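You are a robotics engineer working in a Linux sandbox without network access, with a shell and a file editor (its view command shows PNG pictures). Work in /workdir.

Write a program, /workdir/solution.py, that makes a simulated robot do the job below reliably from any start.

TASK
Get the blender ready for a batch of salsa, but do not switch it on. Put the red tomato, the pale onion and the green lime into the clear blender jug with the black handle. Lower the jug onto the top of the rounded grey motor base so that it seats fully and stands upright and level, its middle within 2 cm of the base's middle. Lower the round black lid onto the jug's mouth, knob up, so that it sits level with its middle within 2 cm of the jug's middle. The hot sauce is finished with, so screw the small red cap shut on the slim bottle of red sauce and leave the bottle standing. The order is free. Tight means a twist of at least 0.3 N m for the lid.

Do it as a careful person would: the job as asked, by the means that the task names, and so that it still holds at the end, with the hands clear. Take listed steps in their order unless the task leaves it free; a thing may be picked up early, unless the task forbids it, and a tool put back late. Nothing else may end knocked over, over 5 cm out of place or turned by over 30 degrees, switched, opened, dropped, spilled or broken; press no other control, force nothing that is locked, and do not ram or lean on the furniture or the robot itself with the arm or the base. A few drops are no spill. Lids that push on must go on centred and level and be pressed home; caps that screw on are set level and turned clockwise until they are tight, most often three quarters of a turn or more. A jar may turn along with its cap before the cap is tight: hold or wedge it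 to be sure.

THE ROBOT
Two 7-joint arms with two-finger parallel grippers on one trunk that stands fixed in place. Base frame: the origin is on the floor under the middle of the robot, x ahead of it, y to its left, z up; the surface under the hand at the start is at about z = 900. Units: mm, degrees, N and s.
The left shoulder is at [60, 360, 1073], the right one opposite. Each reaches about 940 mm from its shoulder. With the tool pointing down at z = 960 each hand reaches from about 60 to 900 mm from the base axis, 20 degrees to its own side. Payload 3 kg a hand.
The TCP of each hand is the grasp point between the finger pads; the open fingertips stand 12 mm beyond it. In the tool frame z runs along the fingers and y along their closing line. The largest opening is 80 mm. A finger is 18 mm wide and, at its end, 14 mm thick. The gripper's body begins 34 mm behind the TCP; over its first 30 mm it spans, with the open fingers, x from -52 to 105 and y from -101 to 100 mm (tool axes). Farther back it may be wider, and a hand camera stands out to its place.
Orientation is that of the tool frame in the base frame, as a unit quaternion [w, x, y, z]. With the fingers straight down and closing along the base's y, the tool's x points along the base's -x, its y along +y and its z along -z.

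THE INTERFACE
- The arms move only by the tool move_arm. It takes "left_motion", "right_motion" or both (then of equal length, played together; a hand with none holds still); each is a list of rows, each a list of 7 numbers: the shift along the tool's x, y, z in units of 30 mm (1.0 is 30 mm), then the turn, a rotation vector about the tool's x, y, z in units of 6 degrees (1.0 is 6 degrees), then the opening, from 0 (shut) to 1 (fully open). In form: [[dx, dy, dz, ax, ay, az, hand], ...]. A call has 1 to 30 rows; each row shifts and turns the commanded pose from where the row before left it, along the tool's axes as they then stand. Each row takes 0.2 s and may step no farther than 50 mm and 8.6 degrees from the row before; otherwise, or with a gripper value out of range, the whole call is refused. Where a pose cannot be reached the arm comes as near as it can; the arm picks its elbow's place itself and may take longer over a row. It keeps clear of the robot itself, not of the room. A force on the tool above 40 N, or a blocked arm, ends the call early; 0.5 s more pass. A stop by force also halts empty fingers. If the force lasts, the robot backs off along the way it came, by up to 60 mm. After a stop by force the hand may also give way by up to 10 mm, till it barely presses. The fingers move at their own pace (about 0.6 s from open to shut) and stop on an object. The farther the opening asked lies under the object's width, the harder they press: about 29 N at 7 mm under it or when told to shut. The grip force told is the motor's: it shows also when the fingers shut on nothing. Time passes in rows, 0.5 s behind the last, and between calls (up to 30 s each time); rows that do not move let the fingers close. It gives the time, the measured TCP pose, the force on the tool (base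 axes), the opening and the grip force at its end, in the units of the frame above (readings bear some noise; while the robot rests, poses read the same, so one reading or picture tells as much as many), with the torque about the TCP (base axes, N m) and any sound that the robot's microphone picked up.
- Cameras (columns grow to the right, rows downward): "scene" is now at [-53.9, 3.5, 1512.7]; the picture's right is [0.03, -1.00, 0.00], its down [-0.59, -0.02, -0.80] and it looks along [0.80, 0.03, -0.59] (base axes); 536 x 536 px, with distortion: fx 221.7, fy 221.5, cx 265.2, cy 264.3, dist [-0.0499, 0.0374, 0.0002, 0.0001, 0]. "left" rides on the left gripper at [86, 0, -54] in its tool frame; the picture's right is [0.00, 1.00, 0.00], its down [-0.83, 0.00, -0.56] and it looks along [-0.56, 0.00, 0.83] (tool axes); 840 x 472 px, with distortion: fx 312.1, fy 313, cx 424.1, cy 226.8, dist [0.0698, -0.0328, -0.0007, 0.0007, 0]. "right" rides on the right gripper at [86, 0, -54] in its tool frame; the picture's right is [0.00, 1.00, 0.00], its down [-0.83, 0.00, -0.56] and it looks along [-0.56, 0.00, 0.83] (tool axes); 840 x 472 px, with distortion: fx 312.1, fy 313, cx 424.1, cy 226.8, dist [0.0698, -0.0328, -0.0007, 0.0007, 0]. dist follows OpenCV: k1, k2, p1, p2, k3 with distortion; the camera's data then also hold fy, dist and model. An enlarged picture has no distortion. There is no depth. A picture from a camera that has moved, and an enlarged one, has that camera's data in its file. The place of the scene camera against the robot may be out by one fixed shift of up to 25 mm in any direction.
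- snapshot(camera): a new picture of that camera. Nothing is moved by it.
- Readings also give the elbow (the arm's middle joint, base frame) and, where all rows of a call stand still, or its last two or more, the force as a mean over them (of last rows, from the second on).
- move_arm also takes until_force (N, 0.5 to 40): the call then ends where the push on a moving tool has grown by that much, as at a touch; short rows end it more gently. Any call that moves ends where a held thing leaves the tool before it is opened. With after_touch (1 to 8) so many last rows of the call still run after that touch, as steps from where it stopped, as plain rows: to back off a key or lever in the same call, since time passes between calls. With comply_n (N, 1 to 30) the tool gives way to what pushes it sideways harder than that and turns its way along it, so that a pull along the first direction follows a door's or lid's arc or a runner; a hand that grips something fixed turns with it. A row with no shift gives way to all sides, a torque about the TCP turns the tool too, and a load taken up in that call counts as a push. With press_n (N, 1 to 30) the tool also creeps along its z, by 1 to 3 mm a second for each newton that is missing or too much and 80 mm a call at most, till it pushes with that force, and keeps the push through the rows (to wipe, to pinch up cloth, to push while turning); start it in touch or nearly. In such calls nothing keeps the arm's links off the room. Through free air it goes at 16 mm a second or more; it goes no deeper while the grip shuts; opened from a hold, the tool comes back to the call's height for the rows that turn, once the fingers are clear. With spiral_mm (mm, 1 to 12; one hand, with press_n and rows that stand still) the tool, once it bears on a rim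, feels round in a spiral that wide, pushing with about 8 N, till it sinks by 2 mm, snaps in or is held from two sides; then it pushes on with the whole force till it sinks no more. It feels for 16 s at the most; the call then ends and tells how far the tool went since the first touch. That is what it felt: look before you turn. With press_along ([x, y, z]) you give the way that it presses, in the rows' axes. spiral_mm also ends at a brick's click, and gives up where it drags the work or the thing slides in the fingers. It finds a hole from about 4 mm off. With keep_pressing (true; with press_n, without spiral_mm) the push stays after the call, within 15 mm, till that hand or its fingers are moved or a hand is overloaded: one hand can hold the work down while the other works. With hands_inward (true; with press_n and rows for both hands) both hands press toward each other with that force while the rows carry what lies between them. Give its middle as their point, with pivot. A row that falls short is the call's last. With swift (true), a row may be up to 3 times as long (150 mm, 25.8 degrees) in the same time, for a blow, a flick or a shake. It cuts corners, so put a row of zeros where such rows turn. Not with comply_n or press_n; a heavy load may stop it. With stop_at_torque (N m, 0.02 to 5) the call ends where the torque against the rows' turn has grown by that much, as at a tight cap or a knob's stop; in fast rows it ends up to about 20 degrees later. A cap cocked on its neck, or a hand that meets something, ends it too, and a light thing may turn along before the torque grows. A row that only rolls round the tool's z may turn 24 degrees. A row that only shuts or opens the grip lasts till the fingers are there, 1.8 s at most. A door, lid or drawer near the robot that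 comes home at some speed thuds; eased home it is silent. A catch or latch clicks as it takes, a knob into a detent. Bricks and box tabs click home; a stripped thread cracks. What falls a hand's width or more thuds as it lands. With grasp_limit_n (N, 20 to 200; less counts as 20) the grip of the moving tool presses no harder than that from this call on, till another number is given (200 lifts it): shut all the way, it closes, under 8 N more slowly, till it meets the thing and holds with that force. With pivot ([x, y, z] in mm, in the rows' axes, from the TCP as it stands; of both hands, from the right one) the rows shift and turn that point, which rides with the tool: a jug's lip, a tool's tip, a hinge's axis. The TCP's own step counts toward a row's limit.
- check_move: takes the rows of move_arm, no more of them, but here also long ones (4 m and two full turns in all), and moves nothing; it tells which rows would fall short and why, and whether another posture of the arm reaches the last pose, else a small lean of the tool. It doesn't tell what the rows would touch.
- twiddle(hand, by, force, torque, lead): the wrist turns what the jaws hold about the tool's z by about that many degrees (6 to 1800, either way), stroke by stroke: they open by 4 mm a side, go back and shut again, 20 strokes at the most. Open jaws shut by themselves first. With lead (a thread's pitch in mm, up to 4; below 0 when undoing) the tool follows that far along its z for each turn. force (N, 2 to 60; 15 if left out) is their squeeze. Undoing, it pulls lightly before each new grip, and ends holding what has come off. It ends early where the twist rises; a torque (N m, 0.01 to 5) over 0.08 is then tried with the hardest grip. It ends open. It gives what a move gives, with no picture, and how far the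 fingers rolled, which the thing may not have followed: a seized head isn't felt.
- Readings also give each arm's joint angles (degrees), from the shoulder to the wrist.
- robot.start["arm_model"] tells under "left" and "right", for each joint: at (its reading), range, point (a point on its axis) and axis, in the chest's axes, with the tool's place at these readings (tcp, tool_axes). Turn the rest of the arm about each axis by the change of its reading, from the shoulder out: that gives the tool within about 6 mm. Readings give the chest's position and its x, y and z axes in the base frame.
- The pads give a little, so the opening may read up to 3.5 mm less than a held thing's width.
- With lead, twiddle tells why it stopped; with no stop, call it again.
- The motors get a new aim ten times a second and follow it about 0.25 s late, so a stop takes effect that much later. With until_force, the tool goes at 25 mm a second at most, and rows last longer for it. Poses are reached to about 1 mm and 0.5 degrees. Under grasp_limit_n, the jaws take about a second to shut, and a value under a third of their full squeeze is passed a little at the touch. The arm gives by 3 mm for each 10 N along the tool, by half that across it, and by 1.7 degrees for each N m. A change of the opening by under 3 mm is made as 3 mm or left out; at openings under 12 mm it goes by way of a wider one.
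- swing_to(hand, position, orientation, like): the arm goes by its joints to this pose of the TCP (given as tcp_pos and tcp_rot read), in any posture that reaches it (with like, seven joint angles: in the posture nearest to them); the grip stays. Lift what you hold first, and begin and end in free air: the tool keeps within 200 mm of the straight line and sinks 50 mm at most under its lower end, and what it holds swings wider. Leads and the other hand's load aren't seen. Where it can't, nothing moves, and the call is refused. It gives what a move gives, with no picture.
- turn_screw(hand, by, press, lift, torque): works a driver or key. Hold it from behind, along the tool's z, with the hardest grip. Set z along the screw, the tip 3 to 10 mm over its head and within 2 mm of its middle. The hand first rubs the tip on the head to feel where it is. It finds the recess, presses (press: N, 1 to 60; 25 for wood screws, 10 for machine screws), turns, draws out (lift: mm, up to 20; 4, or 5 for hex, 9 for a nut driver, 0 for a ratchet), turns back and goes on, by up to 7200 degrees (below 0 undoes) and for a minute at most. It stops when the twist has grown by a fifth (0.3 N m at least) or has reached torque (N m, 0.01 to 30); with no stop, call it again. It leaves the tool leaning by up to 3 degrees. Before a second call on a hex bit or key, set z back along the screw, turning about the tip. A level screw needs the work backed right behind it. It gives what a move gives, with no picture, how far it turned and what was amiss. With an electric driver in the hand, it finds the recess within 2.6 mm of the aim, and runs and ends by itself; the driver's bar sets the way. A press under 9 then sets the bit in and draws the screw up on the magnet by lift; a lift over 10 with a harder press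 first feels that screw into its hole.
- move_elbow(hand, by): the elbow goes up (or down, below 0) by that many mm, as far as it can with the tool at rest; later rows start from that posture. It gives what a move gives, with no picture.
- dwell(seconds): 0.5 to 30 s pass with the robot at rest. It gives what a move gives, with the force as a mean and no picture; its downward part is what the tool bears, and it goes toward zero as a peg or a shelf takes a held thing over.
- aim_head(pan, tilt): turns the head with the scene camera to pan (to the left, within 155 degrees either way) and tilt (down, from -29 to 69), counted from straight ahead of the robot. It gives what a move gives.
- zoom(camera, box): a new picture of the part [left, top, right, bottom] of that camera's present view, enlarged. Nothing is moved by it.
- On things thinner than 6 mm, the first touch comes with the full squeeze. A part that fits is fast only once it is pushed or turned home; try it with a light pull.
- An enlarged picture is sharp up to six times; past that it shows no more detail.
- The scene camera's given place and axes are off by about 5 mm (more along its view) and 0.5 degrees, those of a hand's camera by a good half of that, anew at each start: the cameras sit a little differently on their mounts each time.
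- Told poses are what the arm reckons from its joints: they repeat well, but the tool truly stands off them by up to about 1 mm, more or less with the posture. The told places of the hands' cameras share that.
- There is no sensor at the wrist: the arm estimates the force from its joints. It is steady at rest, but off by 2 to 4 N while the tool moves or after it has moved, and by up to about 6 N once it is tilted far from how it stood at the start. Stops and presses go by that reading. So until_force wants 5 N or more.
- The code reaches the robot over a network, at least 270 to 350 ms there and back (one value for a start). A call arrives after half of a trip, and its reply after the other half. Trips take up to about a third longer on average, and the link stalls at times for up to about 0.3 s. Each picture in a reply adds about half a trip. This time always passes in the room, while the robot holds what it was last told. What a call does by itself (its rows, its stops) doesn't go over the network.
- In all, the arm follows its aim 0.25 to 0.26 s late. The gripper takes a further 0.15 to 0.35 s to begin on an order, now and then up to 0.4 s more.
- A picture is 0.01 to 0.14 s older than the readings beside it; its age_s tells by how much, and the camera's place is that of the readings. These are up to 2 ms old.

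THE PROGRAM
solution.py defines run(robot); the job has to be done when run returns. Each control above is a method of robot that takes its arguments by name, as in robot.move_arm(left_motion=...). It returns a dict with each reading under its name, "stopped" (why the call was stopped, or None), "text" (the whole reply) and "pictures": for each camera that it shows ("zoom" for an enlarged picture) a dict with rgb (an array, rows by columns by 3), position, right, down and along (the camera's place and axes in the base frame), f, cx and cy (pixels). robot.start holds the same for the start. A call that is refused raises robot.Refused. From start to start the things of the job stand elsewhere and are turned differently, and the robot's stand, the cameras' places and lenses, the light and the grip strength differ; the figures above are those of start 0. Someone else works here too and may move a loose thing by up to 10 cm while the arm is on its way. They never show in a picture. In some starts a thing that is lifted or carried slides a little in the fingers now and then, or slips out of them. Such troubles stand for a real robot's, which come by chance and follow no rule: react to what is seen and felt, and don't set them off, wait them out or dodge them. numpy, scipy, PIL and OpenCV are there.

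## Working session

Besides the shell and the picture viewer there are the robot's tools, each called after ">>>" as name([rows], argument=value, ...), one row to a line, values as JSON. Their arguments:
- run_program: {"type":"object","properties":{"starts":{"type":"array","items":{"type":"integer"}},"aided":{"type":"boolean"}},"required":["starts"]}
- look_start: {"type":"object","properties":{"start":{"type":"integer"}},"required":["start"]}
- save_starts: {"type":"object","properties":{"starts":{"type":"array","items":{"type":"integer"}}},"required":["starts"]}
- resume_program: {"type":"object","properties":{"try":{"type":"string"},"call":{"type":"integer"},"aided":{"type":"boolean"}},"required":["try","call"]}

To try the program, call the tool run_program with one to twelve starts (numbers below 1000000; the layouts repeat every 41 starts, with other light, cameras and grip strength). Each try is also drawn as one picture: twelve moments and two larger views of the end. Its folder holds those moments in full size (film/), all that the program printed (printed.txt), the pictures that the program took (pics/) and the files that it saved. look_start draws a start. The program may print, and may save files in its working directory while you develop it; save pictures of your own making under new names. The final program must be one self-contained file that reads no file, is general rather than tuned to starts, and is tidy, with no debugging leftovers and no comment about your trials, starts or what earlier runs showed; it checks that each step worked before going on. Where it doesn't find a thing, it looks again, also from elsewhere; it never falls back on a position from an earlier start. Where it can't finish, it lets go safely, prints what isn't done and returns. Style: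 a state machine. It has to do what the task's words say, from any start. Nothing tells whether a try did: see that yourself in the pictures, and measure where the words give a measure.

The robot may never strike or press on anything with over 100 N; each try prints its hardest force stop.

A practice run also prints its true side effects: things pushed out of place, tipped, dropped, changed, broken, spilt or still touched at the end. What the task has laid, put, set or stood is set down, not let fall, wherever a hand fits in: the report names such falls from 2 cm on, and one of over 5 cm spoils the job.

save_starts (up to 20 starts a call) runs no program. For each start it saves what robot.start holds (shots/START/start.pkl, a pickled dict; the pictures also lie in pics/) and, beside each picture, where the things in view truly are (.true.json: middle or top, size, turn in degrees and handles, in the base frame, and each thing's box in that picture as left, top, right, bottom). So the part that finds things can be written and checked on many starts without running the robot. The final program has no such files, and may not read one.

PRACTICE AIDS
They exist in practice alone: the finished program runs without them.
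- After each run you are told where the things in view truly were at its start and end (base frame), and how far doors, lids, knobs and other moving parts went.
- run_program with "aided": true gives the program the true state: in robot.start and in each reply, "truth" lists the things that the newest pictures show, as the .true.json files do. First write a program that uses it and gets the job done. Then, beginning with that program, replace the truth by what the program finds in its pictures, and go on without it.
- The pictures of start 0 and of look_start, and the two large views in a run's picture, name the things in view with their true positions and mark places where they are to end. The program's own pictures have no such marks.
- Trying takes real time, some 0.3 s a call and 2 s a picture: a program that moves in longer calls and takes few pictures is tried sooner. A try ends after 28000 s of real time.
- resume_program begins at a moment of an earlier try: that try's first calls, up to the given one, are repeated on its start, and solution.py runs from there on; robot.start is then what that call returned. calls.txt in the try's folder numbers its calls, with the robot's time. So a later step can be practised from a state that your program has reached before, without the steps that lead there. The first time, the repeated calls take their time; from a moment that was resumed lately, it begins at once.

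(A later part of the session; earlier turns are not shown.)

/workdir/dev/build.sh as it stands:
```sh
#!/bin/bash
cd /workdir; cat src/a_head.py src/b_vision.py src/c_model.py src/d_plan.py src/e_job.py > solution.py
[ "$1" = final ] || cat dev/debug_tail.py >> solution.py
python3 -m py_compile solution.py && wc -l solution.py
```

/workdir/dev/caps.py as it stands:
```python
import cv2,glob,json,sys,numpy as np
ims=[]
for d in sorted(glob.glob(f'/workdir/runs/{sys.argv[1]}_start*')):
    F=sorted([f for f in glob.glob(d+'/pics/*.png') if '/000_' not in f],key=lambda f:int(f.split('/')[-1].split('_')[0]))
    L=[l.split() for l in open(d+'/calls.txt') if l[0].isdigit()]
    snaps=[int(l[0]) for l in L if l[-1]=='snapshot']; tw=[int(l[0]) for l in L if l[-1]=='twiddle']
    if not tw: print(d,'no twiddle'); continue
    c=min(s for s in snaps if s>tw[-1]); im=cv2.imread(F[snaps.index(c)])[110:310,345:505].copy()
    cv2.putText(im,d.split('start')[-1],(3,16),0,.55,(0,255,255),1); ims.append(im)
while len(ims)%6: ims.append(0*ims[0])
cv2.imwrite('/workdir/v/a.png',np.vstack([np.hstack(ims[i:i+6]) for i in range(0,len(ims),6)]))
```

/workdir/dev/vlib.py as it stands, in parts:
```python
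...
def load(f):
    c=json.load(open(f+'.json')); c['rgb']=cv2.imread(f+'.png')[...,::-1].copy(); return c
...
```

```bash
cd /workdir; sed -n 1,375p src/d_plan.py
```

```text
# ---------------------------------------------------------------- planning

APPROACH, LIFT, HOVER = 90, 22, 24
CAMERA_PLACE = np.array([86.0, 0, -54])
CAMERA_AXES = np.array([(0, 1, 0), (-0.8266, 0, -0.5628), (-0.5628, 0, 0.8266)])

# For each thing: opening on the way in, the leans of the tool that suit it, the best lean, the cost per degree off it.
GRIPS = {
    "tomato": (80, (-30, -15, 0, 15, 30, 45), 0, 0.3), "lime": (76, (-30, -15, 0, 15, 30, 45), 15, 0.1),
    "onion": (80, (-30, 0, 15, 30, 40, 50), 40, 0.6), "lid": (78, (-10, 0, 12, 25, 35, 43, 50), 12, 0.3),
    "cap": (52, (-25, -12, 0, 12, 25, 40), 0, 0.4), "bottle": (56, (-33, -24, -12, 0), -12, 0.15),
    "jug": (40, (-20, -10, 0, 10, 20, 30, 38, 45), 0, 0.8),
}


class Batch(dict):
    """Equally long arrays that describe candidate motions, one row each."""

    __getattr__ = dict.__getitem__

    def take(self, index):
        return Batch({key: value[index] for key, value in self.items()})

    def best(self, count, rng=None):
        """The cheapest possible rows; with rng, a varied choice among the cheap ones."""
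        cost = self.cost if rng is None else self.cost + rng.exponential(12, len(self.cost))
        order = np.argsort(cost)[:count]
        return self.take(order[np.isfinite(cost[order])])

    def times(self, count):
        return self.take(np.repeat(np.arange(len(self.cost)), count))


def penalty(value, least, enough, weight):
    return np.where(value < least, np.inf, weight * np.maximum(enough - value, 0))


def between(start, end, count):
    """Poses along the straight line and the shortest turn from one pose to another."""
    turn = rotvec(end[1] @ np.swapaxes(start[1], -1, -2))
    return [(start[0] + t * (end[0] - start[0]), Rotation.from_rotvec(t * turn).as_matrix() @ start[1])
            for t in np.arange(1, count + 1) / count]


def steps(start, end, shift, turn):
    angle = np.degrees(norm(rotvec(end[1] @ np.swapaxes(start[1], -1, -2))))
    return int(np.ceil(max(np.max(norm(end[0] - start[0])) / shift, np.max(angle) / turn, 1)))


def grasps(name, yaw_of_thing):
    """Ways to take a thing: tool axes, the TCP's offset from the thing's foot, and a cost."""
    _, leans, best_lean, weight = GRIPS[name]
    yaw, lean, side = grid(np.arange(0, 360, 10), leans, (-1, 1) if name == "jug" else (0,)).T
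    axes, tilt = tool_axes(yaw, lean, 180), np.radians(np.abs(lean))
    tip = 12 * np.cos(tilt) + 9 * np.sin(tilt)
    cost = weight * np.abs(lean - best_lean)
    short, height = 0 * yaw, 0 * yaw
    if name == "jug":
        height += JUG_HEIGHT - 27 + 0.33 * np.abs(lean)
        pinch = 66.5 * side[:, None] * axes[:, :, 1]
        cost += penalty(np.abs(wrap(bearing(pinch) - yaw_of_thing)), 35, 60, 0.3)
        cost += penalty(np.abs(wrap(bearing(pinch + axes @ CAMERA_PLACE) - yaw_of_thing)), 22, 40, 0.6)
    elif name == "onion":
        height, short = height + 32, np.maximum(5, 46 * np.cos(tilt) - 32)
    elif name == "lime":
        height += 23
        cost += 0.5 * np.maximum(np.abs(wrap(2 * (yaw - yaw_of_thing))) / 2 - 15, 0)
    else:
        height += {"tomato": 21, "lid": 26.5 + tip, "cap": 3.5 + tip, "bottle": 162}[name]
        short += 2 * (name == "tomato")
    offset = height[:, None] * UP - short[:, None] * axes[:, :, 2] + 66.5 * side[:, None] * axes[:, :, 1]
    return Batch(axes=axes, offset=offset, lean=lean, cost=cost)


def rolling_grasps(mouth):
    """Ways to take a cap that is not upright, with a lean to end in that rolls it over, or at a cost only moves it."""
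    yaw, lean, end_lean = grid(bearing(mouth) + np.arange(0, 360, 15), *[(-25, 0, 25, 50)] * 2).T
    axes = tool_axes(yaw, lean, 180)
    gain = mouth[2] - apply(tool_axes(yaw, end_lean, 180), mouth @ axes)[:, 2]
    cost = np.where(lean == end_lean, 120, penalty(gain, 0.7, 0.9, 100))
    batch = Batch(axes=axes, offset=np.tile(18.5 * UP, (len(yaw), 1)), lean=lean, end_lean=end_lean, cost=cost)
    return batch.take(np.isfinite(cost) & (np.abs(axes[:, :, 1] @ mouth) < 0.1))


def load_in_tool(name, yaw_of_thing, axes, offset):
    """The balls of a held thing, in the tool frame of each grasp."""
    balls = np.array(LOADS[name], float)
    centres = (balls[:, :3] @ spin(UP, yaw_of_thing).T - offset[:, None]) @ axes
    return np.concatenate([centres, np.broadcast_to(balls[:, 3:], centres.shape[:2] + (1,))], -1)


def held(name):
    return (name, "handle") if name == "jug" else (name,)


class Planner:
    """Tries many candidate motions of one arm on the model and keeps the best."""

    def __init__(self, world, arm, other_arm, other_posture, rng):
        self.world, self.arm, self.rng = world, arm, rng
        q = other_posture[None]
        place, axes = other_arm.pose(q)
        gripper = np.array([(0, y, z, r) for y in (-72, -24, 24, 72) for z, r in ((-55, 28), (-100, 32))]
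                           + [(0, -30, -10, 22), (0, 30, -10, 22), (-41, 0, -64, 18), (91, 0, -66, 27), (0, 0, -150, 48)], float)
        gripper[:, :3] = place + gripper[:, :3] @ axes[0].T
        self.others = np.vstack([np.c_[other_arm.link_balls(q)[0], other_arm.radius + 10], gripper])
        self.extra_rings = []

    def tool_gap(self, place, axes, opening, skip=(), load=None):
        balls = np.broadcast_to(hand_balls(opening), (len(place),) + hand_balls(opening).shape)
        if load is not None:
            balls = np.concatenate([balls, load], 1)
        centres = place[:, None] + balls[..., :3] @ axes.swapaxes(1, 2)
        return self.world.clearance(centres, balls[..., 3], self.world.rings(skip), self.others)

    def arm_gap(self, q, skip=()):
        rings = self.world.rings(skip) + self.extra_rings
        return self.world.clearance(self.arm.link_balls(q), self.arm.radius, rings, self.others)

    def posture_cost(self, q, miss, skip=()):
        return (penalty(-miss, -3, -3, 0) + penalty(self.arm.slack(q), 4, 18, 1.5)
                + penalty(self.arm_gap(q, skip), 0, 30, 0.8))

    def with_postures(self, batch, place, axes, tries, skip=()):
        """The batch with several postures for the pose of each row."""
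        batch = batch.times(tries)
        if len(batch.cost):
            q, miss = self.arm.postures(np.repeat(place, tries, 0), np.repeat(axes, tries, 0), self.rng)
            odd = 0.08 * np.abs(q[:, 2]) + 0.04 * np.abs(q[:, 4])
            batch.update(q=q, cost=batch.cost + self.posture_cost(q, miss, skip) + odd)
        return batch

    def trace(self, q, poses, opening, skip=(), load=None):
        """Follows straight moves through the poses; gives the last postures and the worst cost on the way."""
        q, worst = q.copy(), np.zeros(len(q))
        least = np.minimum(self.tool_gap(*poses[0], opening, skip, load) - 0.5, 3)
        for start, end in zip(poses, poses[1:]):
            for place, axes in between(start, end, steps(start, end, 35, 12)):
                live = np.flatnonzero(np.isfinite(worst))
                if len(live):
                    q[live], miss = self.arm.follow(q[live], place[live], axes[live], 3)
                    gap = self.tool_gap(place[live], axes[live], opening, skip, None if load is None else load[live])
                    cost = self.posture_cost(q[live], miss, skip) + penalty(gap, least[live], 22, 1.5)
                    worst[live] = np.maximum(worst[live], cost)
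        return q, worst

    def approaches(self, batch, opening, skip, tries=3, distance=APPROACH, count=400):
        """Of poses to arrive at along the tool's axis, those that can be done; q_before is where that begins."""
        batch = batch.take(norm(batch.place - 207 * batch.axes[:, :, 2] - self.arm.shoulder) < 800)
        if len(batch.cost):
            batch["cost"] = batch.cost + penalty(self.tool_gap(batch.place, batch.axes, opening, skip), 3, 15, 1)
            batch = batch.best(count)
        batch = self.with_postures(batch, batch.place, batch.axes, tries, skip).best(count, self.rng)
        if len(batch.cost):
            before = batch.place - distance * batch.axes[:, :, 2]
            q, cost = self.trace(batch.q, [(batch.place, batch.axes), (before, batch.axes)], opening, skip)
            batch.update(before=before, q_before=q, cost=batch.cost + cost)
        return batch.best(count)

    def carries(self, name, batch, goals, count=240):
        """Paths for a thing, from grasps (q, place, axes, offset, lean) to goals for its foot (foot, cost)."""
        opening, skip = GRIPS[name][0], held(name)
        batch = Batch(batch, load=load_in_tool(name, self.world.yaw[name], batch.axes, batch.offset))
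        batch = batch.times(max(12, 1500 // len(batch.cost)))
        size = len(batch.cost)
        goal = goals.take(self.rng.integers(len(goals.cost), size=size))
        turn = bearing(goal.foot - self.arm.shoulder) - bearing(batch.place - self.arm.shoulder)
        turn = np.clip(turn * self.rng.random(size) + self.rng.normal(0, 100 if "lean" in goals else 40, size), -170, 170)
        twist = spin(UP, turn)
        end_axes, end = twist @ batch.axes, goal.foot + apply(twist, batch.offset)
        end_yaw = bearing(np.cross(UP, end_axes[:, :, 1]))
        if "end_lean" in batch:
            end_axes = tool_axes(end_yaw, batch.end_lean, 180)
        elif "lean" in goals:
            end_axes = tool_axes(end_yaw, goal.lean, 180)
            end = goal.foot + apply(end_axes @ batch.axes.swapaxes(1, 2), batch.offset - 27 * UP) + 27 * UP
        gap = self.tool_gap(end, end_axes, opening, skip)
        cost = batch.cost + goal.cost + 0.05 * np.abs(turn) + penalty(gap, 3, 10, 1.5)
        if name == "jug":
            handle = goal.foot + 106 * heading(self.world.yaw[name] + turn)
            for other in {"bottle", "cap"} & set(self.world.place):
                cost += penalty(norm(flat(handle - self.world.place[other])), 0, 170, 0.15)
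        batch.update(end=end, end_axes=end_axes, foot=goal.foot, turn=turn, cost=cost)
        batch = batch.best(size)
        if len(batch.cost):
            q, miss = self.arm.follow(batch.q, batch.end + HOVER * UP, batch.end_axes, 14)
            batch["cost"] = batch.cost + self.posture_cost(q, miss, skip)
            batch = batch.best(count // 6, self.rng)
        if len(batch.cost):
            batch = self._route(batch.times(count // len(batch.cost)), name)
        return batch

    def _route(self, batch, name):
        opening, skip, size = GRIPS[name][0], held(name), len(batch.cost)
        lifted, hover = batch.place + LIFT * UP, batch.end + HOVER * UP
        rise = self.rng.choice([0, 0, 25, 50, 90, 150, 220], size)
        level = np.maximum(lifted[:, 2], hover[:, 2]) + rise
        corners = []
        for point in (lifted, hover):
            back = self.rng.choice([0, 0, 50, 110, 190], size)[:, None] * unit(flat(self.arm.shoulder - point))
            corners.append(flat(point) + back + level[:, None] * UP)
        corners[1][:, 2] -= self.rng.choice([0, 1], size) * rise * (hover[:, 2] > lifted[:, 2] + 100)
        path = np.stack([lifted, *corners, hover], 1)
        poses = [(path[:, i], batch.axes if i < 2 else batch.end_axes) for i in range(4)]
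        q, _ = self.arm.follow(batch.q, lifted, batch.axes, 3)
        q, carrying = self.trace(q, poses, opening, skip, batch.load)
        away = batch.end - 60 * batch.end_axes[:, :, 2]
        q_away, leaving = self.trace(q, [(p, batch.end_axes) for p in (hover, batch.end, away)], opening, skip)
        length = norm(np.diff(path, axis=1)).sum(1)
        batch.update(path=path, q_end=q, cost=batch.cost + carrying + 0.3 * leaving + 0.02 * length + 0.05 * rise)
        return batch.best(5)

    def fetches(self, name):
        toppled = name == "cap" and self.world.cap_mouth[2] >= 0
        batch = rolling_grasps(self.world.cap_mouth) if toppled else grasps(name, self.world.yaw[name])
        if name == "bottle" and "cap" not in self.world.place:
            batch["offset"] = batch.offset + 11 * UP  # by the cap: just under it, a pad can jam on its edge
        batch["place"] = self.world.place[name] + batch.offset
        return self.approaches(batch, GRIPS[name][0], (name,))

    def transfer(self, name, goals):
        """The best ways, if any, to take a thing from where it is to one of the goals."""
        batch = self.fetches(name)
        if name == "cap" and goals.foot[0, 2] > COUNTER:
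            batch = batch.take(batch.lean <= 0)  # at a greater lean the cap hides the neck from the camera
        if len(batch.cost):
            batch = self.carries(name, batch.best(125, self.rng), goals)
        return batch

    def stations(self, foot):
        """Postures with the fingers straight down on the cap of a bottle that stands at foot."""
        yaw = np.arange(0, 360, 20.0)
        offset = np.tile(CAP_SEAT * UP, (len(yaw), 1))
        batch = Batch(axes=tool_axes(yaw), offset=offset, place=foot + offset, cost=0 * yaw)
        gap = self.tool_gap(batch.place, batch.axes, 44, ("bottle", "cap"))
        batch["cost"] = batch.cost + penalty(gap.min(), 6, 20, 1.5)
        batch = self.approaches(batch, GRIPS["cap"][0], ("bottle", "cap"), 2, 45)
        if len(batch.cost):
            batch["cost"] = batch.cost + 0.05 * np.abs(batch.q[:, 6] - (self.arm.low[6] + self.arm.high[6]) / 2)
        return batch.best(3, self.rng)

    def holds(self, foot):
        """Ways to hold the standing bottle from the side, under a hand that turns above it."""
        yaw, lean = grid(bearing(foot - self.arm.shoulder) + span(100, 10), (60, 64)).T
        offset = 87 * UP - 5 * heading(yaw)
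        batch = Batch(axes=tool_axes(yaw, lean), offset=offset, place=foot + offset, cost=0 * yaw)
        self.extra_rings = [(foot[0], foot[1], 0, 105, foot[2] + 218, foot[2] + 330, -np.inf)]
        batch = self.approaches(batch, 72, ("bottle", "cap"), tries=6)
        self.extra_rings = []
        return batch

    def free_path(self, q_from, q_to, q_rest, margin):
        """Postures to pass through from one posture to another, a margin clear of all; None if none is found."""
        nodes = [q_from[None], q_to[None], q_rest[None]]
        for q in (q_from, q_to):
            place, axes = self.arm.pose(q[None])
            rise, back = grid((0, 80, 180, 320), (0, 120, 260)).T
            place = place + rise[:, None] * UP + back[:, None] * unit(flat(self.arm.shoulder - place))
            nodes.append(self.arm.follow(np.tile(q, (len(place), 1)), place, axes, 12)[0][1:])
        nodes = np.vstack(nodes)
        mixed = nodes[self.rng.integers(len(nodes), size=(2, 60))].mean(0) + self.rng.normal(0, 15, (60, 7))
        nodes = np.vstack([nodes, np.clip(mixed, self.arm.low + 5, self.arm.high - 5)])
        gaps = self.body_gap(nodes)
        keep = (gaps > margin + 3) | (np.arange(len(nodes)) < 2)
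        nodes, gaps = nodes[keep], gaps[keep]
        length = norm((nodes[:, None] - nodes) * (1, 1, 1, 1, 0.6, 0.6, 0.3)) + 15
        checked = set()
        for _ in range(300):
            previous = dijkstra(length, indices=1, return_predecessors=True)[1]
            if previous[0] < 0:
                break
            route = [0]
            while route[-1] != 1:
                route.append(previous[route[-1]])
            for a, b in zip(route, route[1:]):
                if (a, b) not in checked:
                    line = np.linspace(nodes[a], nodes[b], int(length[a, b] / 3))
                    from_ends = norm(self.arm.pose(line)[0][:, None] - self.arm.pose(line[[0, -1]])[0])
                    wanted = np.minimum((gaps[[a, b]] - 3 + 0.15 * from_ends).min(1), margin)
                    if (self.body_gap(line) < wanted).any():
                        length[a, b] = length[b, a] = 0
                        break
                    checked.add((a, b))
            else:
                return nodes[route]
        return None

    def body_gap(self, q):
        return np.minimum(self.tool_gap(*self.arm.pose(q), 80), self.arm_gap(q))

    def viewpoint(self, target, eyes, q_now):
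        """A posture and pose from which the hand camera, at one of the eyes, looks at the target; or None."""
        eye = np.repeat(eyes, 12, 0)
        along = unit(target - eye)
        right = unit(np.cross(along, heading(np.tile(np.arange(0, 360, 30), len(eyes)))))
        camera = np.stack([right, np.cross(along, right), along], 1)
        axes = camera.swapaxes(1, 2) @ CAMERA_AXES
        place = eye - axes @ CAMERA_PLACE
        cost = penalty(self.tool_gap(place, axes, 80), 25, 45, 1) + 25 * (1 + axes[:, 2, 2])
        batch = Batch(place=place, axes=axes, cost=cost).best(150)
        batch = self.with_postures(batch, batch.place, batch.axes, 2).best(300)
        if len(batch.cost):
            batch["cost"] = batch.cost + 0.1 * norm((batch.q - q_now) * (1, 1, 1, 1, 0.6, 0.6, 0.3))
            return batch.best(1).take(0)
        return None


def goal_at(foot):
    return Batch(foot=np.array([foot]), cost=np.zeros(1))


def cost_of(plan):
    return np.inf if plan is None else plan.cost


def radius_of(name):
    return max(ring[2] for ring in RINGS[name])


def spread(spots, cost, count):
    """The cheapest spots that are not close to one another."""
    chosen = []
    for i in np.argsort(cost):
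        if len(chosen) < count and all(norm(spots[i] - spots[j]) > 50 for j in chosen):
            chosen.append(i)
    return spots[chosen]


class Tactics:
    """Chooses which hand does a step and how. A plan is one row of a batch, with its hand, thing and goal."""

    def __init__(self, start):
        self.arms = {hand: Arm(start, hand) for hand in HANDS}
        self.rng = np.random.default_rng(0)
        self.rest = {}

    def aim_rest(self, target):
        """Resting postures, out of each other's way, from which both hand cameras overlook the target."""
        for hand, side in zip(HANDS, (1, -1)):
            place = np.array([[310, 330 * side, 1400.0]])
            axes = tool_axes(0.6 * bearing(target - place), -5)
            self.rest[hand] = self.arms[hand].follow(np.array([[0, -25, 0, 100, 0, 105, 0.0]]), place, axes, 25)[0][0]

    def planner(self, world, hand, other_posture=None):
        other_posture = self.rest[OTHER[hand]] if other_posture is None else other_posture
        return Planner(world, self.arms[hand], self.arms[OTHER[hand]], other_posture, self.rng)

    def direct(self, world, name, goals, goal):
        plans = [(hand, self.planner(world, hand).transfer(name, goals)) for hand in HANDS]
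        plans = [Batch(batch.take(0), hand=hand, name=name, goal=goal) for hand, batch in plans if len(batch.cost)]
        return min(plans, key=lambda plan: plan.cost, default=None)

    def to_best_spot(self, world, name, spots, costs):
        costs = np.array(costs, float)
        goals = Batch(foot=spots, cost=costs).best(6)
        return self.direct(world, name, goals, "counter") if len(goals.cost) else None

    def transfer(self, world, name, goals, goal):
        """A plan to the goal; where that is out of reach or tight, one to a spot from which it is easier."""
        plan = self.direct(world, name, goals, goal)
        if cost_of(plan) > 75:
            spots, gap = world.free_spots(name, radius_of(name))
            spots = spread(spots, 0.1 * norm(flat(spots) - (500, 0, 0)) + np.maximum(60 - gap, 0), 6)
            onward = [self.direct(world.supposing(name, spot), name, goals, goal) for spot in spots]
            relay = self.to_best_spot(world, name, spots, [cost_of(step) + 25 for step in onward])
            if cost_of(relay) < cost_of(plan):
                return relay
        return plan

    def fetch_cost(self, world, name):
        return min(np.min(self.planner(world, hand).fetches(name).cost, initial=np.inf) for hand in HANDS)

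    def onto_base(self, world):
```

```bash
cd /workdir; python3 - <<'E'
import cv2,numpy as np
a=cv2.imread('runs/066_start3041/pics/152_left.png'); b=cv2.imread('runs/066_start3041/pics/149_left.png')
def g(x): return np.clip((x/255.)**.7*290,0,255).astype(np.uint8)
cv2.imwrite('v/a.png',np.vstack([g(b),g(a)]))
E
```

```text
(no output)
```

View /workdir/v/a.png

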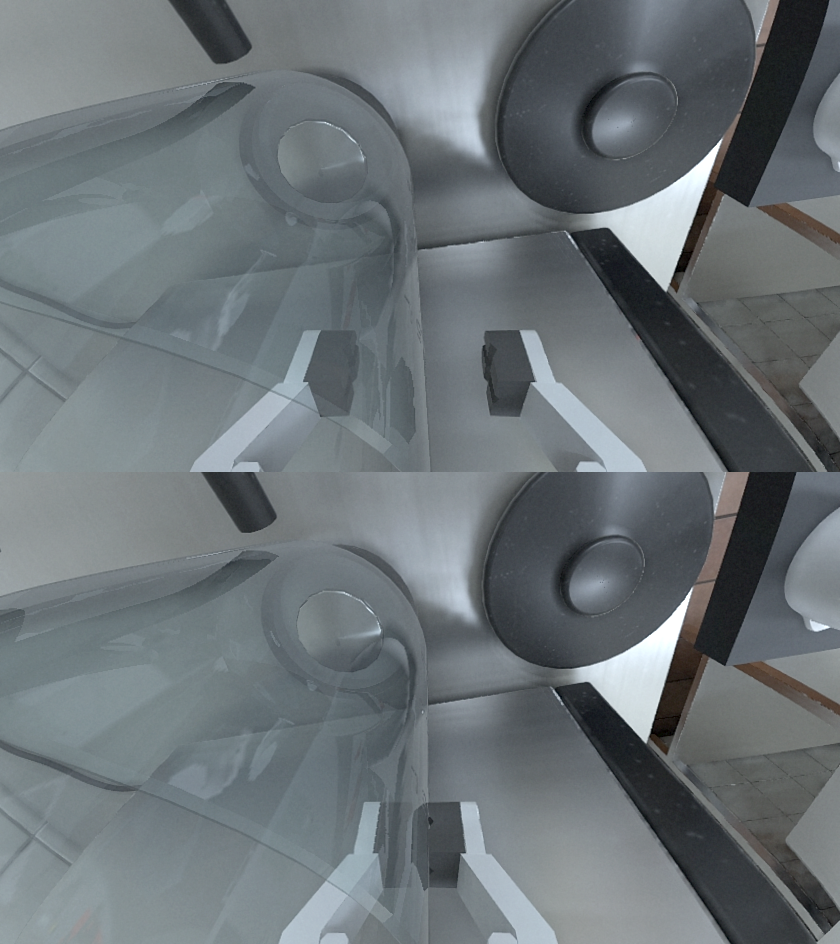

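```bash
cd /workdir; dev/build.sh; wc -l solution.py; python3 dev/caps.py 066
```

```text
1737 solution.py
1737 solution.py
```

View /workdir/v/a.png

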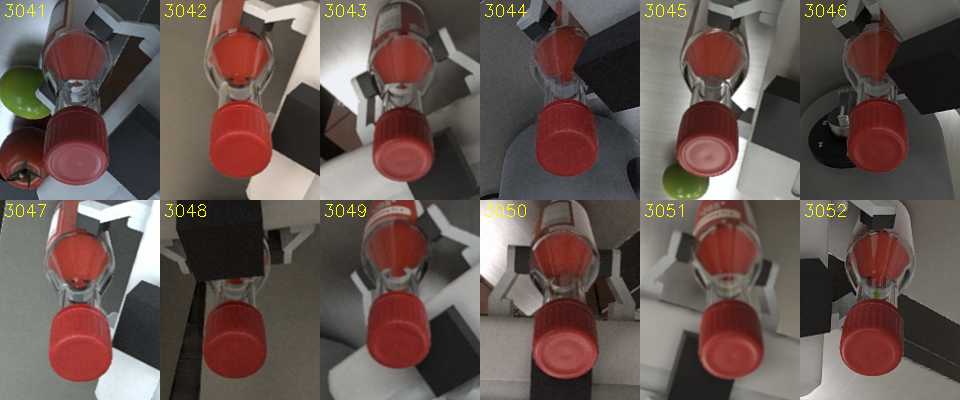

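>>> run_program(starts=[3041,3043], aided=true)

```text
start 3041: the program ran to its end; ended at 551 s after 265 calls; force stops 0; side effects: none; picture: runs/067_start3041/film.png
truly, at the start (base frame, mm): tomato middle [403.0, -207.0, 925.0], turned 93.0 degrees; blender jug middle [649.0, 238.0, 1003.0], turned -90.0 degrees; onion middle [466.0, 58.0, 939.0], turned 14.0 degrees; lime middle [479.0, -180.0, 923.0], turned -79.0 degrees; blender middle [644.0, -57.0, 975.0], turned 28.0 degrees; blender lid middle [457.0, 264.0, 919.0], turned 75.0 degrees; hot sauce bottle middle [807.0, -170.0, 991.0], turned -125.0 degrees; blender drive middle [644.0, -57.0, 1046.0], turned to 0.0 degrees (shut 0.0, open 180.0); microwave time dial middle [433.0, 412.0, 1057.0], turned to 0.0 degrees (shut 0.0, open 330.0); blender speed dial middle [688.0, -139.0, 985.0], turned to 0.0 degrees (shut 0.0, open 120.0); microwave start button middle [442.0, 390.0, 949.0], slid to -0.0 (shut 0.0, open 2.0)
truly, at the end (base frame, mm): tomato middle [662.0, -81.0, 1164.0], turned 145.0 degrees; blender jug middle [630.0, -77.0, 1153.0], turned -130.0 degrees; onion middle [626.0, -65.0, 1119.0], turned 27.0 degrees; lime middle [681.0, -46.0, 1133.0], turned 123.0 degrees; blender middle [644.0, -57.0, 975.0], turned 28.0 degrees; blender lid middle [645.0, -59.0, 1262.0], turned 82.0 degrees; hot sauce bottle middle [808.0, -172.0, 991.0], turned -163.0 degrees; microwave time dial middle [433.0, 412.0, 1057.0], turned to 0.0 degrees (shut 0.0, open 330.0)
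truly, parts that move: blender drive turns from 0 (shut) to 180 (open) degrees: 0 at the start, 0 to 0 on the way, 0 at the end; microwave time dial turns from 0 (shut) to 330 (open) degrees: 0 at the start, 0 to 0 on the way, 0 at the end; blender speed dial turns from 0 (shut) to 120 (open) degrees: 0 at the start, 0 to 0 on the way, 0 at the end; microwave start button slides from 0 (shut) to 2 (open) mm: -0 at the start, -0 to -0 on the way, -0 at the end; microwave stop button slides from 0 (shut) to 2 (open) mm: -0 at the start, -0 to -0 on the way, -0 at the end; microwave door turns from 0 (shut) to 100 (open) degrees: 0 at the start, 0 to 0 on the way, 0 at the end; microwave turntable turns from 0 (shut) to 90 (open) degrees: 0 at the start, 0 to 0 on the way, 0 at the end; right steel cupboard sliding door slides from 0 (shut) to 440 (open) mm: 0 at the start, 0 to 0 on the way, 0 at the end
carry: the cap is not in the hand
The blender is ready and the sauce is shut.

start 3043: the program ran to its end; ended at 620 s after 310 calls; force stops 0; side effects: none; picture: runs/067_start3043/film.png
truly, at the start (base frame, mm): tomato middle [520.0, -314.0, 925.0], turned 90.0 degrees; blender jug middle [681.0, 138.0, 1003.0], turned -90.0 degrees; onion middle [429.0, -55.0, 939.0], turned -81.0 degrees; lime middle [446.0, -176.0, 923.0], turned -168.0 degrees; blender middle [615.0, -158.0, 975.0], turned -74.0 degrees; blender lid middle [525.0, 137.0, 919.0], turned 1.0 degrees; hot sauce bottle middle [597.0, -316.0, 991.0], turned 61.0 degrees; blender drive middle [615.0, -158.0, 1046.0], turned to -0.0 degrees (shut 0.0, open 180.0); microwave time dial middle [433.0, 312.0, 1057.0], turned to 0.0 degrees (shut 0.0, open 330.0);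 blender speed dial middle [526.0, -184.0, 985.0], turned to 0.0 degrees (shut 0.0, open 120.0); microwave start button middle [442.0, 290.0, 949.0], slid to -0.0 (shut 0.0, open 2.0); microwave stop button middle [442.0, 334.0, 949.0], slid to -0.0 (shut 0.0, open 2.0)
truly, at the end (base frame, mm): tomato middle [631.0, -138.0, 1160.0], turned 88.0 degrees; blender jug middle [590.0, -162.0, 1153.0], turned -178.0 degrees; onion middle [599.0, -149.0, 1119.0], turned -48.0 degrees; lime middle [645.0, -182.0, 1128.0], turned -139.0 degrees; blender middle [615.0, -158.0, 975.0], turned -74.0 degrees; blender lid middle [613.0, -162.0, 1262.0], turned -12.0 degrees; hot sauce bottle middle [597.0, -315.0, 991.0], turned 18.0 degrees; microwave time dial middle [433.0, 312.0, 1057.0], turned to 0.0 degrees (shut 0.0, open 330.0); lid middle [597.0, -315.0, 1078.0], turned -6.0 degrees; microwave door middle [458.0, 556.0, 1051.0], turned to 0.0 degrees (shut 0.0, open 100.0)
truly, parts that move: blender drive turns from 0 (shut) to 180 (open) degrees: -0 at the start, -0 to -0 on the way, 0 at the end; microwave time dial turns from 0 (shut) to 330 (open) degrees: 0 at the start, 0 to 0 on the way, 0 at the end; blender speed dial turns from 0 (shut) to 120 (open) degrees: 0 at the start, 0 to 0 on the way, 0 at the end; microwave start button slides from 0 (shut) to 2 (open) mm: -0 at the start, -0 to -0 on the way, -0 at the end; microwave stop button slides from 0 (shut) to 2 (open) mm: -0 at the start, -0 to -0 on the way, -0 at the end; microwave door turns from 0 (shut) to 100 (open) degrees: 0 at the start, 0 to 0 on the way, 0 at the end; microwave turntable turns from 0 (shut) to 90 (open) degrees: 0 at the start, 0 to 0 on the way, 0 at the end; right steel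 cupboard sliding door slides from 0 (shut) to 440 (open) mm: 0 at the start, 0 to 0 on the way, 0 at the end
carry: the lid is not in the hand
carry: the lid is not in the hand
carry: the bottle has slid to the tips of the fingers
The blender is ready and the sauce is shut.
```

```bash
cd /workdir; cp dev/final_v4.py solution.py; grep -n "PLAN.*held" -A45 runs/067_start3043/log.txt | grep -v "SEE\|FOUND\|CONF" | cut -c1-200; echo; grep -h "dq [0-9]*" runs/0[3-6]*/log.txt | grep -o "dq [0-9]*" | awk '{h[int($2/3)*3]++} END{for(k in h) print k,h[k]}' | sort -n; grep -l "another posture" runs/*/printed.txt; grep -c "" /dev/null; grep -l "jug is not in the hand" runs/*/printed.txt
```

```text
370:242  479.2 PLAN jug bottle -> held right cost 22 lean None place [435.4  54.2 987. ] end None cpu 2
371-242  479.2 REACH
372-243  486.7     swing_to right [ 335.4 -286.7 1370.7] op 79.7 gf 0.1 F [-2.7 -2.  -0.8] q [ 21 -41  -6 111   4 107 -23] dq 0   
373-244  488.2     swing_to right [ 347.2 -233.1 1343.5] op 79.7 gf 0.1 F [-2.4 -1.9 -0.3] q [ 35 -44 -13 120  10  95 -28] dq 1   
374-245  489.6     swing_to right [ 344.6 -173.5 1314.7] op 79.7 gf 0.0 F [-1.9 -2.9 -0.9] q [ 49 -48 -20 129  15  82 -32] dq 1   
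375-246  491.1     swing_to right [ 326.8 -114.2 1282.1] op 79.7 gf 0.0 F [-2.6 -2.6 -1.9] q [ 64 -51 -27 138  20  69 -35] dq 2   
376-247  492.6     swing_to right [ 291.2  -57.5 1241.8] op 79.7 gf 0.1 F [-2.  -4.   0.1] q [ 79 -54 -34 146  25  57 -39] dq 2   
377-248  494.1     swing_to right [ 235.6  -10.4 1192.6] op 79.7 gf 0.0 F [-0.1 -1.4 -1.2] q [ 95 -58 -43 156  29  43 -42] dq 0   
378-249  495.6     swing_to right [ 313.3   -5.3 1151.7] op 79.7 gf 0.0 F [-3.3 -2.9 -2.8] q [101 -58 -56 156  24  29 -56] dq 1   
379-250  497.0     swing_to right [ 380.6  -10.4 1094.1] op 79.7 gf 0.1 F [-2.9 -1.9  0.2] q [108 -59 -70 155  16  16 -68] dq 1   
380-251  498.4     swing_to right [ 432.7  -26.7 1026.3] op 79.7 gf 0.0 F [-3.5 -3.1 -1.5] q [114 -59 -83 156  10   1 -81] dq 0   
381-252  500.0     move_arm right [ 432.6  -26.7 1026.5] op 71.7 gf 0.0 F [-3.6 -2.9 -1.7] q [114 -58 -83 156  10   1 -81]    
383-254  504.3     move_arm right [ 434.4   27.5 1000.1] op 71.7 gf 0.0 F [-1.7 -3.9  1. ] q [129 -59 -91 150  10  -6 -82]    
385-256  506.9     move_arm right [434.7  54.3 987.1] op 71.7 gf 0.0 F [-1.6 -3.5 -0.8] q [136 -60 -95 147  10 -10 -82]    
387-257  506.9 GRASP
388-258  509.8     move_arm right [434.8  54.2 987.1] op 44.8 gf 25.3 F [-1.7 -4.1 -0.8] q [136 -60 -95 147  10 -10 -82]    
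389-258  509.8 SCREW
390-259  512.2     swing_to left [ 435.4   58.8 1131.7] op 80.0 gf 0.0 F [ 0.4  0.1 -0.3] q [ 28 -14  10 125   3  69 -64] dq 2   
391-260  513.8     move_arm left [ 435.4   58.8 1131.7] op 49.9 gf 0.0 F [ 0.6  0.1 -0.2] q [ 28 -14  10 125   3  69 -64]    
393-262  517.2     move_arm left [ 435.9   60.7 1101.8] op 49.9 gf 0.1 F [ 1.4  0.9 -0.8] q [ 28 -13  10 128   2  65 -63]    
395-264  519.2     move_arm left [ 436.6   60.8 1087.1] op 49.9 gf 0.0 F [-0.5 -0.7 -1.5] q [ 28 -12  10 130   3  62 -64]    
397-266  522.0     move_arm left [ 436.3   60.8 1087.4] op 26.9 gf 25.2 F [-1.3 -0.4 -1. ] q [ 28 -12  10 130   3  62 -64]    
398-267  548.2     twiddle left [ 436.4   60.7 1083.9] op 41.9 gf 0.1 F [ 1.1 -0.5 -1.1] q [  31  -12    7  130    2   62 -101]  the twist at the wrist rose to the torque asked for {'fingers rolled': 
399-268  549.8     move_arm left [ 436.4   60.7 1083.9] op 49.9 gf 0.1 F [ 1.  -0.6 -1.1] q [  31  -12    7  130    2   62 -101]   {'fingers rolled': 262.0, 'strokes': 4} 
400-269  551.7     move_arm left [ 436.8   61.  1129.3] op 49.9 gf 0.0 F [ 1.9  1.8 -1.8] q [  30  -14    7  125    2   68 -101]   {'fingers rolled': 262.0, 'strokes': 4} 
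402-271  555.1     swing_to left [ 309.6  330.4 1400.2] op 49.9 gf 0.0 F [ 1.4 -1.2 -1. ] q [  7 -38   1 102  -2 120 -24] dq 0  {'fingers rolled': 262.0, 'strokes': 4} 
403-272  556.7     move_arm right [434.8  54.2 987. ] op 72.3 gf 0.1 F [-2.2 -3.  -2.4] q [136 -60 -95 147  10 -10 -82]   {'fingers rolled': 262.0, 'strokes': 4} 
404-273  559.5     move_arm right [ 431.5  -26.1 1026. ] op 72.3 gf 0.0 F [-2.4 -2.3 -2.9] q [114 -58 -84 156   8   1 -79]   {'fingers rolled': 262.0, 'strokes': 4} 
405-273  559.5 SURVEY
406-274  561.2     move_arm left [ 310.   330.2 1400.1] op 80.0 gf 0.0 F [ 2.4  0.5 -1.8] q [  7 -38   1 102  -2 120 -24]   {'fingers rolled': 262.0, 'strokes': 4} 
407-275  563.7     swing_to right [394.2 -18.8 998.4] op 72.3 gf 0.1 F [-1.9 -2.8  0.1] q [111 -38 -74 158  11   4 -81] dq 3  {'fingers rolled': 262.0, 'strokes': 4} 
408-276  565.3     swing_to right [354.4 -30.3 931.6] op 72.3 gf 0.0 F [-0.1 -2.6  1.7] q [108 -18 -64 160  20   8 -86] dq 0  {'fingers rolled': 262.0, 'strokes': 4} 
409-277  567.1     swing_to right [ 366.7  -36.3 1030.6] op 72.3 gf 0.1 F [-2.2 -3.1 -4.6] q [ 85 -26 -45 150  13  38 -82] dq 1  {'fingers rolled': 262.0, 'strokes': 4} 
410-278  568.9     swing_to right [ 367.8 -116.6 1143.3] op 72.3 gf 0.0 F [-1.  -0.1 -2.3] q [ 62 -35 -26 140   4  69 -77] dq 1  {'fingers rolled': 262.0, 'strokes': 4} 
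411-279  570.6     swing_to right [ 321.  -236.4 1247.6] op 72.3 gf 0.1 F [-0.9 -0.1 -2.4] q [ 39 -44  -9 130  -5  99 -72] dq 1  {'fingers rolled': 262.0, 'strokes': 4} 
412-280  572.3     swing_to right [ 326.2 -289.4 1328.5] op 72.3 gf 0.0 F [-0.1 -2.1 -2.7] q [ 23 -41  -4 116  -3 110 -46] dq 0  {'fingers rolled': 262.0, 'strokes': 4} 
413-281  574.0     swing_to right [ 310.3 -329.8 1399.3] op 72.3 gf 0.1 F [-1.   0.4  0.5] q [  6 -38   1 102  -1 120 -19] dq 0  {'fingers rolled': 262.0, 'strokes': 4} 
414-282  575.6     move_arm right [ 310.3 -329.8 1399.3] op 80.0 gf 0.1 F [-0.8 -0.3 -0.2] q [  6 -38   1 102  -1 120 -19]   {'fingers rolled': 262.0, 'strokes': 4} 

0 3415
3 481
6 77
9 20
12 2
18 1
21 1
24 1
36 1
runs/049_start1009/printed.txt
runs/059_start3021/printed.txt
runs/066_start3043/printed.txt
0
runs/047_start35/printed.txt
runs/048_start20/printed.txt
runs/050_start2052/printed.txt
runs/066_start3041/printed.txt
```

```bash
cd /workdir; for f in runs/0[3-6]*/log.txt; do grep -H -B2 -A1 -E "dq (1[2-9]|[2-9][0-9]|1[0-9][0-9]) " $f | grep -v "SEE\|FOUND\|CONF" | sed 's/runs.//; s/.log.txt//' | cut -c1-170; done; ls runs/059_start3021; grep -h REFUSED runs/0[3-6]*/log.txt | cut -c1-220 | sort -k6 | uniq -c -f5 | head -20; python3 - <<'E'
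import pickle,glob
s=pickle.load(open(glob.glob('/workdir/shots/*/start.pkl')[0],'rb'))
print(s['arm_model']['right']['range'])
E
```

```text
038_start11-183  403.2 SURVEY
038_start11:184  406.3     swing_to right [ 566.3  -88.8 1341.6] op 78.0 gf 0.1 F [-1.4 -0.4  1.2] q [  38   -3  -10   86    2   82 -110] dq 13  {'fingers rolled': 272.0,
038_start11-185  408.8     swing_to right [ 333.9 -111.4 1364.8] op 78.0 gf 0.1 F [-1.1  1.3  1.1] q [ 17 -18  16  91  10 120 -52] dq 1  {'fingers rolled': 272.0, 'stroke
039_start28- 79  180.3     swing_to right [ 493.7 -384.4 1062.4] op 79.8 gf 0.0 F [ 0.2  1.1 -0.3] q [-85  32  86 113  -8 100 -36] dq 1   
039_start28- 80  182.2     swing_to right [ 463.9 -314.8 1077.2] op 79.8 gf 0.1 F [-0.7  0.8 -0.7] q [-99  62 105 132 -15  81 -40] dq 0   
039_start28: 81  184.0     swing_to right [ 403.1 -300.6 1211.9] op 79.8 gf 0.1 F [-0.6  2.  -1.9] q [-125   76  128  151    0   58  -62] dq 22   
039_start28- 82  186.0     swing_to right [ 403.7 -300.7 1032.2] op 79.8 gf 0.1 F [-1.   0.8 -1.3] q [-124   91   95  163  -37   52  -59] dq 0   
--
039_start28-106  249.2 SURVEY
039_start28-107  250.9     move_arm left [ 309.9  330.1 1399.8] op 80.2 gf 0.0 F [-0.8  1.  -1. ] q [  8 -38   0 102  -2 120 -23]   {'fingers rolled': 266.0, 'strokes': 4
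039_start28:108  253.1     swing_to right [ 400.5 -300.3 1112.7] op 71.8 gf 0.1 F [-0.6  1.8 -2.1] q [-131   72  119  161   -1   51  -74] dq 24  {'fingers rolled': 266.0,
039_start28-109  255.0     swing_to right [ 466.7 -336.8 1078.1] op 71.8 gf 0.0 F [ 0.3  0.6 -1.7] q [-102   59  101  130   -5   81  -45] dq 0  {'fingers rolled': 266.0, 
048_start6-108  223.5 REACH
048_start6-109  230.2     swing_to right [ 516.4 -116.4 1217.4] op 80.0 gf 0.0 F [ 2.3 -0.2  1.8] q [ 32 -17  -3 120  -3  62 -96] dq 1   
048_start6:110  232.9     swing_to right [ 428.   109.1 1015.1] op 80.0 gf 0.2 F [2.5 0.3 1.1] q [  46    4    4  138   -9    3 -171] dq 12   
048_start6-111  234.2     move_arm right [ 428.1  108.9 1015.4] op 80.0 gf 0.0 F [2.  0.6 1.5] q [  46    4    4  138   -9    3 -171]    
049_start1009-220  445.9     swing_to right [ 550.6 -337.8 1127.7] op 79.8 gf 0.1 F [ 2.1  0.5 -0.4] q [-31  -2  35 110  -5  88 -29] dq 0   
049_start1009-221  447.9     swing_to right [ 625.5 -336.3  969.4] op 79.8 gf 0.0 F [-0.6 -1.2 -0.8] q [-67  32  69 117  -7  56 -37] dq 2   
049_start1009:222  450.3     swing_to right [ 653.2 -498.5 1230.9] op 79.8 gf 0.1 F [-3.4 -1.8 -1.6] q [-110   54  105  124   24   25  -69] dq 37   
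049_start1009-222  450.3 TROUBLE reach the right arm took another posture
056_start2059- 87  640.4     swing_to right [ 447.5 -206.5 1382. ] op 79.6 gf 0.0 F [ 0.8  0.2 -0.7] q [ 31 -24  -6  99  -6  96  21] dq 2   
056_start2059- 88  642.6     swing_to right [ 486.    10.8 1353.2] op 79.6 gf 0.0 F [-1.  -0.5 -0.2] q [ 60 -10 -14  96 -12  72  62] dq 0   
056_start2059: 89  644.2     swing_to right [ 430.1  108.8 1147.8] op 79.6 gf 0.0 F [ 1.5 -0.4  2.2] q [ 62   0  -2 112 -36  60  86] dq 18   
056_start2059- 90  645.8     move_arm right [ 430.2  108.5 1148.3] op 55.8 gf 0.0 F [ 1.5 -0.7  2.3] q [ 62   0  -2 112 -36  60  86]    
calls.txt
film
film.png
pics
printed.txt
solution.py
     22  15  447.1 REFUSED swing_to was refused: it found no way there; nothing moved
[[-164.0, 164.0], [-99.0, 99.0], [-164.0, 164.0], [6.0, 174.0], [-164.0, 164.0], [-33.0, 179.0], [-209.0, 119.0]]
```

```bash
cd /workdir; for d in 047_start35 048_start20 050_start2052; do echo == $d; cat runs/$d/printed.txt; grep -B14 -A3 "TROUBLE.*jug is not in the hand" runs/$d/log.txt | cut -c1-200; done
```

```text
== 047_start35
seat: the cap did not find its seat
seat: the cap did not find its seat
seat: the cap did not find its seat
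seat: the cap did not find its seat
seat: the cap did not find its seat
seat: the cap did not find its seat
seat: the cap did not find its seat
seat: the cap did not find its seat
seat: the bottle is not where it was expected
seat: the cap did not find its seat
carry: the jug is not in the hand
carry: the lid is not in the hand
Not done: the cap is not on the bottle; the cap is not screwed tight.
1293 1997.1   SEE jug rim E 0.73 at [723.2 118.9 900. ] moved [0. 0. 0.] err [-0.8 -1.1  0. ] tilt 0
1294 1999.8     move_arm right [ 700.2  181.9 1088.9] op 39.7 gf 0.2 F [-2.3 -0.5 -1.8] q [  27   44   25   63  -36   51 -143]    
1295 1999.8   SEE jug rim E 0.69 at [723.9 119.9 900. ] moved [0.7 1.  0. ] err [-0.1 -0.1  0. ] tilt 0
1295 1999.8 GRASP
1296 2002.1     move_arm right [ 700.8  182.1 1088.3] op 4.3 gf 34.5 F [-1.7 -0.8 -0.6] q [  27   45   25   62  -36   52 -143]    
1296 2002.1 CARRY
1297 2003.6     move_arm right [ 700.7  180.8 1107.1] op 3.4 gf 34.4 F [-1.7 -1.3 -9.4] q [  26   44   25   61  -35   53 -143]    
1298 2003.6   SEE jug hanging 0.67 at [721.7 141.2 919.6] lean 5.8 middle err [-1.5  2.1  9. ] tilt 6
1299 2005.9     move_arm right [ 699.9  177.2 1104.8] op 3.7 gf 34.9 F [-1.8  0.  -8.1] q [  29   45   24   58  -37   58 -145]    
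1300 2005.9   SEARCH base 1 0.55 [879.5 -60.  900. ] true [ 826. -129.  900.]
1300 2005.9   FOUND tomato[ 1 -2  0] lime[ 1 -2  0] onion[ 0 -2  0] lid[ 2 -1  0] jug[ -1   4 -11] base[ 3 -4  0] bottle[ 0 -8  0] cap@[ 761 -256  900] lost set()
1300 2005.9   CONF base -0.00
1301 2008.9     move_arm right [ 644.4  127.5 1215.9] op 0.0 gf 27.2 F [-1.   0.9 -1.7] q [  23   26   27   72  -32   62 -147]  stopped in row 8 (right hand): the held thing left the tool; the command
1302 2010.1     move_arm right [ 644.4  127.5 1215.9] op 0.0 gf 26.6 F [-0.9  0.2 -2. ] q [  23   26   27   72  -32   62 -147]    
1302 2010.1 TROUBLE carry the jug is not in the hand
1302 2010.1 RECOVER
1303 2012.0     move_arm right [ 644.4  127.5 1216. ] op 40.0 gf 0.1 F [-1.   0.2 -2. ] q [  23   26   27   72  -32   62 -147]    
1304 2013.0     move_arm right [ 644.4  127.5 1216. ] op 40.0 gf 0.1 F [-0.9  0.2 -1.9] q [  23   26   27   72  -32   62 -147]    
== 048_start20
carry: the jug is not in the hand
reach: the jug is not where it was expected
reach: the jug is not where it was expected
The blender is ready and the sauce is shut.
 90  208.3   SEE jug rim E 0.60 at [793.2 259.4 900. ] moved [0.3 3.3 0. ] err [-1.8  1.4  0. ] tilt 0
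 91  212.2     move_arm left [ 733.   229.9 1110.6] op 39.8 gf 0.0 F [-0.6  0.4  1.2] q [-18  23  33  88  -5  66 -46]   {'fingers rolled': 261.0, 'strokes': 4} 
 92  212.2   SEE jug rim E 0.61 at [792.6 259.8 900. ] moved [-0.6  0.4  0. ] err [-2.4  1.8  0. ] tilt 0
 93  214.8     move_arm left [ 735.   226.3 1081.1] op 39.8 gf 0.0 F [ 0.5 -0.5  0.7] q [-17  24  32  91  -6  62 -46]   {'fingers rolled': 261.0, 'strokes': 4} 
 94  214.8   SEE jug rim E 0.56 at [793.3 259.8 900. ] moved [0.7 0.  0. ] err [-1.7  1.8  0. ] tilt 0
 94  214.8 GRASP
 95  217.3     move_arm left [ 734.9  226.4 1082.5] op 3.0 gf 38.4 F [ 1.2 -0.9  2.2] q [-17  23  32  91  -7  61 -45]   {'fingers rolled': 261.0, 'strokes': 4} 
 95  217.3 CARRY
 96  218.9     move_arm left [ 735.1  227.4 1101.6] op 2.9 gf 38.0 F [ 0.9 -0.5 -6.2] q [-18  24  33  87  -4  67 -46]   {'fingers rolled': 261.0, 'strokes': 4} 
 97  218.9   SEE jug hanging 0.63 at [774.8 254.9 918.6] lean 6.6 middle err [-0.3  1.2  2.3] tilt 5
 98  221.2     move_arm left [ 734.3  224.8 1098.1] op 2.9 gf 38.0 F [ 0.3 -0.7 -4.8] q [-18  20  32  94  -7  58 -45]   {'fingers rolled': 261.0, 'strokes': 4} 
 99  221.2   SEE base 0.93 at [679.2 -29.8 900. ] moved [3.5 0.2 0. ] err [ 1.2 -0.8  0. ] tilt 0
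100  223.6     move_arm left [ 674.1  235.2 1146.7] op 0.0 gf 29.4 F [ 0.5 -1.3  0.6] q [-22   6  34 104   2  60 -50]  stopped in row 5 (left hand): the held thing left the tool; the commanded pose is
101  224.8     move_arm left [ 674.3  235.2 1146.3] op 0.0 gf 29.4 F [ 0.2 -1.1  0.7] q [-22   6  34 104   2  60 -50]   {'fingers rolled': 261.0, 'strokes': 4} 
101  224.8 TROUBLE carry the jug is not in the hand
101  224.8 RECOVER
102  226.5     move_arm left [ 674.3  235.2 1146.4] op 40.0 gf 0.1 F [ 0.2 -1.2  0.6] q [-22   6  34 104   2  60 -50]   {'fingers rolled': 261.0, 'strokes': 4} 
103  228.7     move_arm left [ 663.3  242.5 1205.9] op 40.0 gf 0.0 F [-0.9 -1.6 -0.4] q [-22   3  33  99   4  68 -51]   {'fingers rolled': 261.0, 'strokes': 4} 
== 050_start2052
reach: the jug is not where it was expected
carry: the jug is not in the hand
The blender is ready and the sauce is shut.grep: runs/050_start2052/log.txt: No such file or directory
```

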